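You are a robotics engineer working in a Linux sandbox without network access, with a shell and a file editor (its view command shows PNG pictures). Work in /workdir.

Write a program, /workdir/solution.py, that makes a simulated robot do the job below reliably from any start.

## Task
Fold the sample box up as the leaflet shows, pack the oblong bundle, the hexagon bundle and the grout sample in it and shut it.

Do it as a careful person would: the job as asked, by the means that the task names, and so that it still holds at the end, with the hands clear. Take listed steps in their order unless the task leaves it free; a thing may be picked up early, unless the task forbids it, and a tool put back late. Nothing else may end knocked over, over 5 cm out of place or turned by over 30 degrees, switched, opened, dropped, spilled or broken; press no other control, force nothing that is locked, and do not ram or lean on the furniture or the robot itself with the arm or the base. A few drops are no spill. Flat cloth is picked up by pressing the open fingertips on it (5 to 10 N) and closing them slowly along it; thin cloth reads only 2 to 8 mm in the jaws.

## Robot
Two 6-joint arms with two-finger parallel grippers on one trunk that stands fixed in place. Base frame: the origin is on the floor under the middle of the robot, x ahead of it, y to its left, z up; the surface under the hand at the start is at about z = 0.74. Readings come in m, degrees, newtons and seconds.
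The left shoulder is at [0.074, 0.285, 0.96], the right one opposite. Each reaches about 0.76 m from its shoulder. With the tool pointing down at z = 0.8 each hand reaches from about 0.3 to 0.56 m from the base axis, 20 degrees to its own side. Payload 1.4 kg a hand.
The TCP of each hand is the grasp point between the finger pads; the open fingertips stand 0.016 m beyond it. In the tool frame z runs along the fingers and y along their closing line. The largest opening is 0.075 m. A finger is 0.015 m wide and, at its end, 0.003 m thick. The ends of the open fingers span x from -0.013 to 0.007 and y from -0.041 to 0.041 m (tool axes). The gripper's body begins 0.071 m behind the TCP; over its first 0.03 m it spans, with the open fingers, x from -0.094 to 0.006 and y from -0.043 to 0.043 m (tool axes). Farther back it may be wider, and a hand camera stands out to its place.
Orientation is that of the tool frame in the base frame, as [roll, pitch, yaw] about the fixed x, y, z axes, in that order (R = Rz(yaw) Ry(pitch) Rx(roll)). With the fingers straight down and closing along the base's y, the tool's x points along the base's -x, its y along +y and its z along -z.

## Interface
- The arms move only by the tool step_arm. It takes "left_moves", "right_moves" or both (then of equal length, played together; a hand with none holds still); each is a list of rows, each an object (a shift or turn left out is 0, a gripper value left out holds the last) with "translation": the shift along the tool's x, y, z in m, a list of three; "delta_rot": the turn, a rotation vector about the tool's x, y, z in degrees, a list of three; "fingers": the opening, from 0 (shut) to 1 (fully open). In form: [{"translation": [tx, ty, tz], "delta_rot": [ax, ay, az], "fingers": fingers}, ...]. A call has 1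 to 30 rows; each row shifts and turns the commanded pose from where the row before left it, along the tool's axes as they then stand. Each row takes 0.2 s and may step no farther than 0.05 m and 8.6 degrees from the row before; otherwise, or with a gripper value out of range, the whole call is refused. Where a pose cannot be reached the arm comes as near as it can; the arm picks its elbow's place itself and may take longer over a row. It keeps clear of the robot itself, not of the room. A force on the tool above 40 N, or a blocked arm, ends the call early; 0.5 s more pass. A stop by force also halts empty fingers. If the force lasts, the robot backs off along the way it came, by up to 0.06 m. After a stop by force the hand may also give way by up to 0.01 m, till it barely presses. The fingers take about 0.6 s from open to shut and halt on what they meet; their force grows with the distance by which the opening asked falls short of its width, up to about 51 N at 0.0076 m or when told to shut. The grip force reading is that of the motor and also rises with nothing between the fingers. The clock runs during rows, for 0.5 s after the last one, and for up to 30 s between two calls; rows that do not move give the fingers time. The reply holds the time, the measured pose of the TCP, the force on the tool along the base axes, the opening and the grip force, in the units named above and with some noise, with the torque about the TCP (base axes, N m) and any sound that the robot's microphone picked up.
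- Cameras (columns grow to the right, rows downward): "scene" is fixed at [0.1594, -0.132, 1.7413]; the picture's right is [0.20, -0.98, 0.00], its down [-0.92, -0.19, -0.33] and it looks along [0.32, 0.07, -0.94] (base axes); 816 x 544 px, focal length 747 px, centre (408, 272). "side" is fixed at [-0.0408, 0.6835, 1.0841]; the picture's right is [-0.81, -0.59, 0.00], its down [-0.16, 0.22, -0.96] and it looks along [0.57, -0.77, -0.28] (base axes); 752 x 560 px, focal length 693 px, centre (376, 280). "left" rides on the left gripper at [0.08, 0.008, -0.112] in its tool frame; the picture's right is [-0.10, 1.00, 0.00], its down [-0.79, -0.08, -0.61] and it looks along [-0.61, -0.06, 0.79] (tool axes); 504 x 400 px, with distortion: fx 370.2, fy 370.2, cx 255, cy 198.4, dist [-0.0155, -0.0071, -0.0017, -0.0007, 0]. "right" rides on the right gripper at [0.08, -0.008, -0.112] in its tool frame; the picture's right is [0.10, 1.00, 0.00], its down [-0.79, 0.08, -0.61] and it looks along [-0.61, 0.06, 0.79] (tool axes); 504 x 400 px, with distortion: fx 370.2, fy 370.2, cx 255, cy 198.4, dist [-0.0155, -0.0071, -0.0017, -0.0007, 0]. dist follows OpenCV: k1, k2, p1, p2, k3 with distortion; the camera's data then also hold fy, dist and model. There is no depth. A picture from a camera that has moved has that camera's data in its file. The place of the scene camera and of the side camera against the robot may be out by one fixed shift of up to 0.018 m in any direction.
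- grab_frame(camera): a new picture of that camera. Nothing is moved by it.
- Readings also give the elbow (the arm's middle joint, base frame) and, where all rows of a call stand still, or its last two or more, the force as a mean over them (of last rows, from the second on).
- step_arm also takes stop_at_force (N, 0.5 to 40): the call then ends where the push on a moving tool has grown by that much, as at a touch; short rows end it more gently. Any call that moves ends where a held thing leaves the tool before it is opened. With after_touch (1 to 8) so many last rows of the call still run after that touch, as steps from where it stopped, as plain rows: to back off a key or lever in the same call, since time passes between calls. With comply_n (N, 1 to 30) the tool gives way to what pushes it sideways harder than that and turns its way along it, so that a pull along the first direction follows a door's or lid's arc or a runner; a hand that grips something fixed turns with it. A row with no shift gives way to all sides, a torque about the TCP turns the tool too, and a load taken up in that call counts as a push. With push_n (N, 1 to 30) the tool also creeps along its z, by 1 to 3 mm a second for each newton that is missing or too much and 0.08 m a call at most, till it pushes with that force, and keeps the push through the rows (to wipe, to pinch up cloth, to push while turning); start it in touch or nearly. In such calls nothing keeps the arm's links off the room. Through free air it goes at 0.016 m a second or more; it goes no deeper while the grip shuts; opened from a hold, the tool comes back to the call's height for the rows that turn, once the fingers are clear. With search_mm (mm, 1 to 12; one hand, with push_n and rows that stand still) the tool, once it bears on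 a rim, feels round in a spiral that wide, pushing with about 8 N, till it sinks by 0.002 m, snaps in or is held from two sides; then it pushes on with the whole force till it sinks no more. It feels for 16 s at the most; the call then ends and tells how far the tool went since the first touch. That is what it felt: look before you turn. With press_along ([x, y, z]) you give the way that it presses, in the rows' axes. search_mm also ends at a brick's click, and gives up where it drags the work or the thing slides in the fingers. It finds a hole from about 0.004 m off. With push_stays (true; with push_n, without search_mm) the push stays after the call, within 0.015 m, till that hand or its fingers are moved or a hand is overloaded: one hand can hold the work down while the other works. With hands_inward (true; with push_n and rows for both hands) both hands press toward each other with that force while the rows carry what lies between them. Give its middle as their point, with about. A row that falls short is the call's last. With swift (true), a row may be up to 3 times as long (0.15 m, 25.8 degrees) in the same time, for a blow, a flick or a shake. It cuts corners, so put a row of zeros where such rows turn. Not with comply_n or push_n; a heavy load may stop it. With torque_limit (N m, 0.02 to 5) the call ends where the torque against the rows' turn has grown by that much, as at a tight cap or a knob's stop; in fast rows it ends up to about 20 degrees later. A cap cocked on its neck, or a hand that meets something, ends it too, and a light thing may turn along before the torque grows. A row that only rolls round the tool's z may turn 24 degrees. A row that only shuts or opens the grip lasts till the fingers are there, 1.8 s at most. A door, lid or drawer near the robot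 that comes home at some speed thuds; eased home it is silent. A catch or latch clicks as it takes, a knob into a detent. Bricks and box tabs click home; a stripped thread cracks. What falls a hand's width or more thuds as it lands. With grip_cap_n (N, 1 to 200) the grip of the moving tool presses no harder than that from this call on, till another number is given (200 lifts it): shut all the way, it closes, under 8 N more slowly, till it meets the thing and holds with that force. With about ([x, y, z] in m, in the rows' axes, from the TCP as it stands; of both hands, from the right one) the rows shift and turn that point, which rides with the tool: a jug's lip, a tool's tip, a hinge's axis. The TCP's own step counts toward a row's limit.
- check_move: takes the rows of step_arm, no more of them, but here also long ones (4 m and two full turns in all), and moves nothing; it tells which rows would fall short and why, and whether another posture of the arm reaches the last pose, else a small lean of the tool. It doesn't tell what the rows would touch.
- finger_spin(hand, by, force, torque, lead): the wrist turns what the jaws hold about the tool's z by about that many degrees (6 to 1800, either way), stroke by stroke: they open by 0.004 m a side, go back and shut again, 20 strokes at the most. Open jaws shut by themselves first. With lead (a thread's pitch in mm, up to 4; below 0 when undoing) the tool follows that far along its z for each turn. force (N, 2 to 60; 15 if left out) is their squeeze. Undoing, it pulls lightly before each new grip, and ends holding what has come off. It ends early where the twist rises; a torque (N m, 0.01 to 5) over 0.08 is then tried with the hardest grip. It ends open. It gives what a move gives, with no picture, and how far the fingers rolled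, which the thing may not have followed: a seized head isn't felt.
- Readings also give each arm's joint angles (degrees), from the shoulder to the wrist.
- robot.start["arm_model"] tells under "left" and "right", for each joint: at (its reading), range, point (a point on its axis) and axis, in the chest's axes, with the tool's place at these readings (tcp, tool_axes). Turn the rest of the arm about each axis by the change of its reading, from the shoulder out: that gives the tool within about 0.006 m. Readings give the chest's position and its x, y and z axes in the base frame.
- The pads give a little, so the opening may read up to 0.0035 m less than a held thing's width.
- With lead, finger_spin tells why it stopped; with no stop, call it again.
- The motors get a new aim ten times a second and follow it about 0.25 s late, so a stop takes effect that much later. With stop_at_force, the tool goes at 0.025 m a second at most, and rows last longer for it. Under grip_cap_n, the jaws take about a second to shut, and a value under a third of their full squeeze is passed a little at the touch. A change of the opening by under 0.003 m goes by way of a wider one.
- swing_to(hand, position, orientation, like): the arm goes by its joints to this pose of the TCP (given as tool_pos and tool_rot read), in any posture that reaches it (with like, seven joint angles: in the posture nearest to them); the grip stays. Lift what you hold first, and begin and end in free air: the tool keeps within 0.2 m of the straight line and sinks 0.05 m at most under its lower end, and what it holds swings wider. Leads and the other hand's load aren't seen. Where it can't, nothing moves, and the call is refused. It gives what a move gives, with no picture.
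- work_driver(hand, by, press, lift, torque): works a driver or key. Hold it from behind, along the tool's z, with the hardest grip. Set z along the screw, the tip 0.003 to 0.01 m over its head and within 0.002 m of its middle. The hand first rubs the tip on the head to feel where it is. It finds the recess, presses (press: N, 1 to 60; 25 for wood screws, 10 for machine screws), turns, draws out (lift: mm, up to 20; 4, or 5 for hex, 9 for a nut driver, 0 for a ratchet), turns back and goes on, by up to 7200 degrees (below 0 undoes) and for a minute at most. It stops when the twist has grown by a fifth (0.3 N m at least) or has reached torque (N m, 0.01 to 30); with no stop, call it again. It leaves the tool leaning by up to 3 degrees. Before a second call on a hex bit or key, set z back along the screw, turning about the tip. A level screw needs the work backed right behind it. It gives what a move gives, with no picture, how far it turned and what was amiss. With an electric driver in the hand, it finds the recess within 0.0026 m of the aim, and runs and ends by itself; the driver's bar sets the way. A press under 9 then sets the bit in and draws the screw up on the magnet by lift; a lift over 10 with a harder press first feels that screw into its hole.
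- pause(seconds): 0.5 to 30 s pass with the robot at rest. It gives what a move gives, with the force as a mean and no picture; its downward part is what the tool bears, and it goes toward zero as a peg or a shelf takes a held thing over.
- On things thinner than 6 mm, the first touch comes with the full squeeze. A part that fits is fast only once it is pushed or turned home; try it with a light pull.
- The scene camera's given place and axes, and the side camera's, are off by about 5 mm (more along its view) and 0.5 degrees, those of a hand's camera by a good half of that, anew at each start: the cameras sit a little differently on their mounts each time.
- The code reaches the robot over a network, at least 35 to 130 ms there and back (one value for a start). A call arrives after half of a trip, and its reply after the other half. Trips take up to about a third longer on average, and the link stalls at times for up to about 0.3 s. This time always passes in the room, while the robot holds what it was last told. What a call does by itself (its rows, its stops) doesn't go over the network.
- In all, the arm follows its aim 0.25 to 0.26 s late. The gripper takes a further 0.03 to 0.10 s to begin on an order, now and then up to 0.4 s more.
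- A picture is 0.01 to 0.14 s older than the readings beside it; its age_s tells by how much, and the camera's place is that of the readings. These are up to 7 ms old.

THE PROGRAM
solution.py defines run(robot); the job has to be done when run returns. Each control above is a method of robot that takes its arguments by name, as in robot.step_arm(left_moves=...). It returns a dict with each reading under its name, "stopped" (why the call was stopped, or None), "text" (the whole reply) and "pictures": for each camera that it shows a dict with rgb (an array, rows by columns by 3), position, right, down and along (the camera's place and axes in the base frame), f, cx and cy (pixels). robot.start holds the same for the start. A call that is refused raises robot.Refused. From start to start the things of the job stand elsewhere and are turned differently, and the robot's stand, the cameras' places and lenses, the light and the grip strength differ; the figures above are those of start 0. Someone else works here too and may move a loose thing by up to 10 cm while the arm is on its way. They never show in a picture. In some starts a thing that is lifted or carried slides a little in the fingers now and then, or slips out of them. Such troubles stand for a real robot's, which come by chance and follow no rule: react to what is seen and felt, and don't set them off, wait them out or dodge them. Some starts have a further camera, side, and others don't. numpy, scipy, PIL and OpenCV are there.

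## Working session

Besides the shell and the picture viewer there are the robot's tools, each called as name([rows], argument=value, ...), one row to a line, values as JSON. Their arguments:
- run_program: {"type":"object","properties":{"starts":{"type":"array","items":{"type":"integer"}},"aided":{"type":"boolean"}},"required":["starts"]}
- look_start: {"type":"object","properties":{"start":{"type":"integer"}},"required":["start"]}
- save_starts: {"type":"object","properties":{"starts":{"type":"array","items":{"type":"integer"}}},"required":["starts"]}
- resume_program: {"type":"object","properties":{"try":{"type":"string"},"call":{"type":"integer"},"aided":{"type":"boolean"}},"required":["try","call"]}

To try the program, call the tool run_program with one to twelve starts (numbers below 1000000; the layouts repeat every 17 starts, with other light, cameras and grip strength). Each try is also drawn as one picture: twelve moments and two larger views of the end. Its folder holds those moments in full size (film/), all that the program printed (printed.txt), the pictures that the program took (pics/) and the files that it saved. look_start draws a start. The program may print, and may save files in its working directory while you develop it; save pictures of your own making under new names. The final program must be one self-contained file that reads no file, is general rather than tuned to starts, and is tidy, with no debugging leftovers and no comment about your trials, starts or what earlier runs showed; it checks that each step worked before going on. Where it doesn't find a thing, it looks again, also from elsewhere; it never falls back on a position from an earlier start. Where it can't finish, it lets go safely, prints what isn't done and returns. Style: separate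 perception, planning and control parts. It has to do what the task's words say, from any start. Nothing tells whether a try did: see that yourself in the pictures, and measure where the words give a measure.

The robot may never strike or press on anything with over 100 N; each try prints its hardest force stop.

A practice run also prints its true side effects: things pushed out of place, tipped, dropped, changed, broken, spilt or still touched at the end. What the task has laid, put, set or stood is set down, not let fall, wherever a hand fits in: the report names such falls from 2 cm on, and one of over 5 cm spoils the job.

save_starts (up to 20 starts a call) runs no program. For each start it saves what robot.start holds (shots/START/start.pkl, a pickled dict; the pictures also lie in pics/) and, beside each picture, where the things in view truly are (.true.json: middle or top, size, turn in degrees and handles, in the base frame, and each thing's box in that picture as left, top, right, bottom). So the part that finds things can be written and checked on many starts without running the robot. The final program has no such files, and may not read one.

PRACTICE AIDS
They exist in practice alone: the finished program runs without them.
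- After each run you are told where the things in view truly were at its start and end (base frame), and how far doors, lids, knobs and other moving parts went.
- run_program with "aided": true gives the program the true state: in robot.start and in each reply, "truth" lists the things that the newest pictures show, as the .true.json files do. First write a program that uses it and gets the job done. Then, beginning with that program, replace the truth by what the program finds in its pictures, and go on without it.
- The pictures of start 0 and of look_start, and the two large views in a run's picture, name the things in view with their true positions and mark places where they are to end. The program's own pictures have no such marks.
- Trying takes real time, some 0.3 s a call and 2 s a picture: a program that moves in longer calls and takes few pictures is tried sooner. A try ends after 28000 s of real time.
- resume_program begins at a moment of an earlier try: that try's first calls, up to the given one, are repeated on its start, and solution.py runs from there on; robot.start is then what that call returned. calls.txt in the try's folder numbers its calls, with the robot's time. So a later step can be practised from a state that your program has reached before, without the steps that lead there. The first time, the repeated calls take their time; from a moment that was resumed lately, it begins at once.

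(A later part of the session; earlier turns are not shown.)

```bash
cd /workdir; ls dev; wc dev/*.py | tail -50; cat dev/kin.py dev/model.py dev/shape.py
```

```text
an1.py
an2.py
an3.py
calls.py
ctl.py
devh.py
devj.py
draw.py
e1.py
e10.py
e11.py
e12.py
e13.py
e14.py
e15.py
e16.py
e17.py
e18.py
e19.py
e2.py
e3.py
e4.py
e5.py
e6.py
e7.py
e8.py
e9.py
exp_base.py
fing.py
fit0.py
job.py
kin.py
lg.sh
map1.py
mk.sh
model.py
mont.py
off.py
place.py
plan.py
see.py
shape.py
sites.pkl
t1.py
t2.py
t3.py
t4.py
t5.py
t6.py
t7.py
t8.py
util.py
    20     54   1017 dev/an1.py
    42    100   2167 dev/an2.py
    17     48    929 dev/an3.py
    13     41    649 dev/calls.py
   194   1091  10026 dev/ctl.py
    70    258   4444 dev/devh.py
    47    207   3331 dev/devj.py
    17     47   1227 dev/draw.py
    21     42   1128 dev/e1.py
    13     26    940 dev/e10.py
    22     65   1452 dev/e11.py
    10     43    503 dev/e12.py
    14     57    699 dev/e13.py
     9     18    301 dev/e14.py
    14     61    770 dev/e15.py
    34    121   1506 dev/e16.py
    33    125   1552 dev/e17.py
    26     48   2423 dev/e18.py
    10     22    750 dev/e19.py
    30     69   1724 dev/e2.py
    25     49   1846 dev/e3.py
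    23     63   1506 dev/e4.py
    27     57   1948 dev/e5.py
    52    102   3539 dev/e6.py
    44     80   3210 dev/e7.py
    42     83   3035 dev/e8.py
    44     92   3203 dev/e9.py
    65    209   3573 dev/exp_base.py
    66    175   3510 dev/fing.py
    56    147   3757 dev/fit0.py
   335   1835  17367 dev/job.py
   153    814   6477 dev/kin.py
    23     85   1712 dev/map1.py
    82    500   3807 dev/model.py
    10     32    692 dev/mont.py
    20     68   1579 dev/off.py
    42    296   2282 dev/place.py
   552   4061  31184 dev/plan.py
   396   2509  20109 dev/see.py
    33    258   1672 dev/shape.py
    12     31    721 dev/t1.py
    11     42    492 dev/t2.py
    10     37    717 dev/t3.py
    11     53    800 dev/t4.py
    12     35   1007 dev/t5.py
    11     45    843 dev/t6.py
     8     18    926 dev/t7.py
     6     27    376 dev/t8.py
    24     53   1107 dev/util.py
  2851  14399 160535 total
import copy

import numpy as np
import cv2
from scipy.spatial.transform import Rotation as Rot

X, Y, Z = np.eye(3)
HANDS = ("left", "right")
STIFFNESS = np.radians([80.0, 80.0, 80.0, 10.0, 10.0, 10.0])


def unit(v):
    v = np.asarray(v, float)
    return v / np.linalg.norm(v, axis=-1, keepdims=True)


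def turn(axis, degrees):
    return cv2.Rodrigues(unit(axis) * np.radians(degrees))[0]


def pose(R=np.eye(3), p=(0, 0, 0)):
    T = np.eye(4)
    T[:3, :3], T[:3, 3] = R, p
    return T


def inv(T):
    return pose(T[:3, :3].T, -T[:3, :3].T @ T[:3, 3])


def apply(T, points):
    return np.asarray(points, float) @ T[:3, :3].T + T[:3, 3]


def about(point, axis, degrees):
    R = turn(axis, degrees)
    return pose(R, np.asarray(point, float) - R @ point)


def shifted(T, by):
    T = T.copy()
    T[..., :3, 3] += by
    return T


def rotvec(R):
    return np.degrees(Rot.from_matrix(R).as_rotvec())


def aim(along, x_hint):
    """Tool axes with the fingers along one direction and x nearest to another."""
    z = unit(along)
    y = unit(np.cross(z, x_hint))
    return np.stack([np.cross(y, z), y, z], 1)


def blend(A, B, s):
    w = Rot.from_matrix(A[:3, :3].T @ B[:3, :3]).as_rotvec()
    return pose(A[:3, :3] @ cv2.Rodrigues(w * s)[0], A[:3, 3] * (1 - s) + B[:3, 3] * s)


def wrap(degrees):
    return (np.asarray(degrees) + 180.0) % 360.0 - 180.0


class Arm:
    """Closed-form kinematics: base yaw, three parallel pitch joints, wrist yaw and roll."""

    def __init__(self, model, chest):
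        used = [0, 1, 3, 4, 5, 6]
        self.at = np.array(model["at"])[used]
        self.range = np.array(model["range"])[used]
        self.point = apply(chest, model["point"])[used]
        self.axis = unit(np.array(model["axis"])[used] @ chest[:3, :3].T)
        self.tool = chest @ pose(Rot.from_matrix(np.array(model["tool_axes"]).T).as_matrix(), model["tcp"])
        p, a = self.point, self.axis
        wrist = p[5] + a[5] * ((p[4] - p[5]) @ a[5])
        self.wrist_in_tool = apply(inv(self.tool), wrist)
        out = np.cross(a[1], Z)
        self.heading = np.arctan2(out[1], out[0])
        flat = lambda v: complex(v @ out, v @ Z)
        self.shoulder = flat(p[1] - p[0])
        self.upper, self.fore, self.neck = flat(p[2] - p[1]), flat(p[3] - p[2]), flat(wrist - p[3])
        self.neck_axis, self.crook = flat(a[4]), 0.06j / (0.245 + 0.06j) * 1.1
        self.wrist_at = self._wrist_angles(self.tool[None, :3, :3], a[1][None], a[4][None])

    def _wrist_angles(self, R, normal, neck_axis):
        roll_axis = R[:, :, 2] * np.sign(self.axis[5] @ self.tool[:3, 2])
        yaw = np.arctan2((np.cross(normal, roll_axis) * neck_axis).sum(1), (normal * roll_axis).sum(1))
        roll = np.arctan2((np.cross(neck_axis, R[:, :, 0]) * roll_axis).sum(1), (neck_axis * R[:, :, 0]).sum(1))
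        return np.degrees(np.stack([yaw, roll], 1))

    def forward(self, q):
        T = np.eye(4)
        for point, axis, change in zip(self.point, self.axis, q - self.at):
            T = T @ about(point, axis, change)
        return T @ self.tool

    def inverse(self, poses):
        """Joint angles, margin to the joints' ends (degrees) and skeleton for many tool poses."""
        poses = np.asarray(poses).reshape(-1, 4, 4)
        R = poses[:, :3, :3]
        wrist = poses[:, :3, 3] + R @ self.wrist_in_tool
        d = wrist - self.point[0]
        heading = np.arctan2(d[:, 1], d[:, 0])
        out = np.stack([np.cos(heading), np.sin(heading), 0 * heading], 1)
        normal = np.cross(Z, out)
        side = np.sign(np.cross(self.axis[1], self.tool[:3, 2]) @ self.axis[4])
        neck_axis = side * unit(np.cross(normal, R[:, :, 2]) + 1e-12)
        neck_turn = ((neck_axis * out).sum(1) + 1j * neck_axis[:, 2]) / self.neck_axis
        neck_turn /= np.abs(neck_turn)
        goal = np.hypot(d[:, 0], d[:, 1]) + 1j * d[:, 2] - self.neck * neck_turn - self.shoulder
        a, b, c = abs(self.upper), abs(self.fore), np.abs(goal)
        cos = (a * a + c * c - b * b) / (2 * a * c)
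        upper = a * goal / c * np.exp(1j * np.arccos(np.clip(cos, -1, 1)))
        pitch = -np.degrees(np.angle([upper / self.upper, (goal - upper) / self.fore, neck_turn]))
        sign = np.sign(self.axis[1:4] @ self.axis[1])
        change = np.column_stack([np.degrees(heading - self.heading) * np.sign(self.axis[0, 2]),
                                  pitch[0], (pitch[1] - pitch[0]) * sign[1], (pitch[2] - pitch[1]) * sign[2],
                                  self._wrist_angles(R, normal, neck_axis) - self.wrist_at])
        middle = self.range.mean(1)
        q = middle + wrap(self.at + change - middle)
        margin = np.minimum(q - self.range[:, 0], self.range[:, 1] - q).min(1)
        margin = np.minimum(margin, (a + b - 0.004 - c) * 600)
        lift = lambda w: self.point[0] + w.real[:, None] * out + w.imag[:, None] * Z
        shoulder = np.full(len(R), self.shoulder)
        crook = upper + (goal - upper) * self.crook
        skeleton = np.stack([lift(shoulder), lift(shoulder + upper), lift(shoulder + crook), lift(shoulder + goal),
                             wrist, wrist - 0.06 * neck_axis], 1)
        return q, margin, skeleton

    def axes(self, q):
        """A point on each joint's axis and its direction, at these joint angles."""
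        T, points, axes = np.eye(4), [], []
        for point, axis, change in zip(self.point, self.axis, q - self.at):
            points.append(apply(T, point))
            axes.append(T[:3, :3] @ axis)
            T = T @ about(point, axis, change)
        return np.array(points), np.array(axes)

    def strained(self, tools, force):
        """The poses to command so that the soft joints exert this force at these poses."""
        shoulder, elbow, _, neck, wrist, motor = self.inverse(tools)[2].transpose(1, 0, 2)
        normal = unit(np.cross(Z, wrist - self.point[0]))
        joints = [(self.point[0] + 0 * wrist, Z + 0 * wrist), (shoulder, normal), (elbow, normal), (neck, normal),
                  (wrist, unit(wrist - motor)), (wrist, tools[:, :3, 2])]
        out = tools.copy()
        for (point, axis), stiffness in list(zip(joints, STIFFNESS))[::-1]:
            give = np.radians(np.cross(axis, tools[:, :3, 3] - point) @ force / stiffness)
            R = Rot.from_rotvec(axis * give[:, None]).as_matrix()
            out[:, :3, :3] = R @ out[:, :3, :3]
            out[:, :3, 3] = point + np.einsum("nij,nj->ni", R, out[:, :3, 3] - point)
        return out


# ----------------------------------------------------------------------------- the box
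# Box frame: origin on the table under the middle of the floor, u across, v toward the lid.

CARD = 0.003
HALF_U, HALF_V, WALL = 0.0915, 0.0815, 0.051
EAR_V, EAR_END = 0.078, 0.136
TOP_V, INNER_V, INNER_END, TAB_END = -0.1325, -0.1395, -0.189, -0.192
LID_V, FLAP_V, FLAP_END = 0.1325, 0.2855, 0.3285
WING_U, WING_END = 0.0875, 0.1305


def _mirror(points, su=1, sv=1):
    points = np.array(points, float) * [su, sv]
    return points if su * sv > 0 else points[::-1]


def _symmetric(half):
    return np.vstack([half, _mirror(half, -1)])


def _panels():
    """name: (parent, point on the crease, crease axis, outline in the flat blank, anticlockwise)."""
    edge = HALF_U + WALL
    side = [(HALF_U, -EAR_V), (edge, -EAR_V), (edge, EAR_V), (HALF_U, EAR_V)]
    ear = [(0.0945, EAR_V), (0.141, EAR_V), (0.141, 0.116), (0.1315, EAR_END), (0.0945, EAR_END)]
    wing = [(WING_U, 0.1385), (0.0985, 0.1415), (0.1095, 0.1505), (0.1205, 0.1655), (WING_END, 0.1865),
            (WING_END, 0.2625), (WING_U, 0.2795)]
    inner = [(0.034, INNER_END), (0.034, TAB_END), (0.067, TAB_END), (0.067, INNER_END), (0.0875, INNER_END),
             (0.089, INNER_V)]
    panels = {
        "floor": (None, (0, 0), Z, _symmetric([(HALF_U, -HALF_V), (HALF_U, HALF_V)])),
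        "front": ("floor", (0, -HALF_V), -X, _symmetric([(HALF_U, TOP_V), (HALF_U, -HALF_V)])),
        "top": ("front", (0, TOP_V), -X, _symmetric([(0.089, INNER_V), (0.089, TOP_V)])),
        "inner": ("top", (0, INNER_V), -X, _symmetric(inner)),
        "back": ("floor", (0, HALF_V), X, _symmetric([(HALF_U, HALF_V), (HALF_U, LID_V)])),
        "lid": ("back", (0, LID_V), X, _symmetric([(WING_U, LID_V), (WING_U, FLAP_V)])),
        "flap": ("lid", (0, FLAP_V), X, _symmetric([(0.0815, FLAP_V), (0.0715, FLAP_END)])),
    }
    for name, s in (("near", -1), ("far", 1)):
        panels[name] = ("floor", (s * HALF_U, 0), -s * Y, _mirror(side, s))
        panels[name + " front ear"] = (name, (0, -EAR_V), -X, _mirror(ear, s, -1))
        panels[name + " back ear"] = (name, (0, EAR_V), X, _mirror(ear, s))
        panels[name + " wing"] = ("lid", (s * WING_U, 0), -s * Y, _mirror(wing, s))
    return panels


PANELS = _panels()
CREASES = [name for name in PANELS if name != "floor"]
SLOTS = [_mirror([(0.0325, -0.0732), (0.070, -0.0732), (0.070, -0.078), (0.0325, -0.078)], s) for s in (-1, 1)]


def panel_frames(angles):
    """Where each panel of the flat blank is carried by these crease angles, in the box frame."""
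    frames = {}
    for name, (parent, point, axis, _) in PANELS.items():
        frames[name] = np.eye(4) if parent is None else \
            frames[parent] @ about([*point, CARD / 2], axis, angles.get(name, 0.0))
    return frames


def crease_moment(crease, angle, rest):
    """What it takes (N m) to hold a crease at this angle: it springs at first, then gives at an even moment."""
    _, _, axis, ring = PANELS[crease]
    return np.ptp(ring @ axis[:2]) * (1.15 + 0.003 * angle) * np.clip((angle - rest) / (0.79 * rest + 13), 0, 1)


def at_height(points, z):
    points = np.asarray(points, float)
    return np.column_stack([points, np.broadcast_to(z, len(points))])


# ----------------------------------------------------------------------------- the gripper
# Outline of one finger in tool axes (y counted from its inner face), down the back and up the inner face.

TIP, OPEN = 0.0148, 0.075
FINGER = np.array([(9.0, 21.6, -53.9), (7.4, 6.8, -13.8), (6.7, 2.35, 14.3),
                   (5.4, 0, 14.85), (-5.95, 0, 14.6), (-26.45, 0, -11.95)]) / 1000

ITEMS = {"oblong bundle": np.array([0.102, 0.051, 0.021]), "hexagon bundle": np.array([0.059, 0.051, 0.021]),
         "grout sample": np.array([0.049, 0.049, 0.03])}


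# ----------------------------------------------------------------------------- shapes, as balls (x, y, z, radius)

def finger_balls(width):
    balls = []
    for up, count in ((2.5, 3), (11, 4), (21, 4), (34, 4), (50, 4), (68, 4)):
        thick = 2.3 + 0.16 * up + 0.21 * max(up - 28, 0)
        radius = thick / 2 + 1
        for x in np.linspace(-6 - 0.78 * up + radius, 7.5 + 0.03 * up - radius, count):
            balls += [(x, side * (500 * width + thick / 2), 1000 * TIP - up, radius) for side in (-1, 1)]
    return np.array(balls) / 1000


BODY = np.array([(x, y, -80, 15) for x in (-81, -44, -7) for y in (-32, 0, 32)] +
                [(-85, y, -62, 11) for y in (-30, 0, 30)] +
                [(-44, 0, -105, 33), (-44, 0, -135, 33), (-44, 0, -168, 40),
                 (0, 0, -104, 10), (20, 0, -106, 10), (40, 0, -108, 10), (60, 0, -110, 10), (82, 0, -114, 22)]) / 1000


def hand_balls(tools, width):
    balls = np.vstack([finger_balls(width), BODY])
    centres = np.einsum("nij,kj->nki", tools[:, :3, :3], balls[:, :3]) + tools[:, None, :3, 3]
    return np.concatenate([centres, np.broadcast_to(balls[:, 3:], (*centres.shape[:2], 1))], 2)


def arm_balls(skeleton):
    """Balls along the upper arm, the forearm and the wrist's links."""
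    shoulder, elbow, crook, neck, wrist, motor = skeleton.transpose(1, 0, 2)
    links = [(shoulder, elbow, 0.046, 5), (elbow, crook, 0.05, 1), (crook, neck, 0.042, 5), (neck, wrist, 0.04, 2),
             (neck, motor, 0.038, 2)]
    return np.stack([np.column_stack([a + (b - a) * (i + 1) / count, np.full(len(a), radius)])
                     for a, b, radius, count in links for i in range(count)], 1)
```

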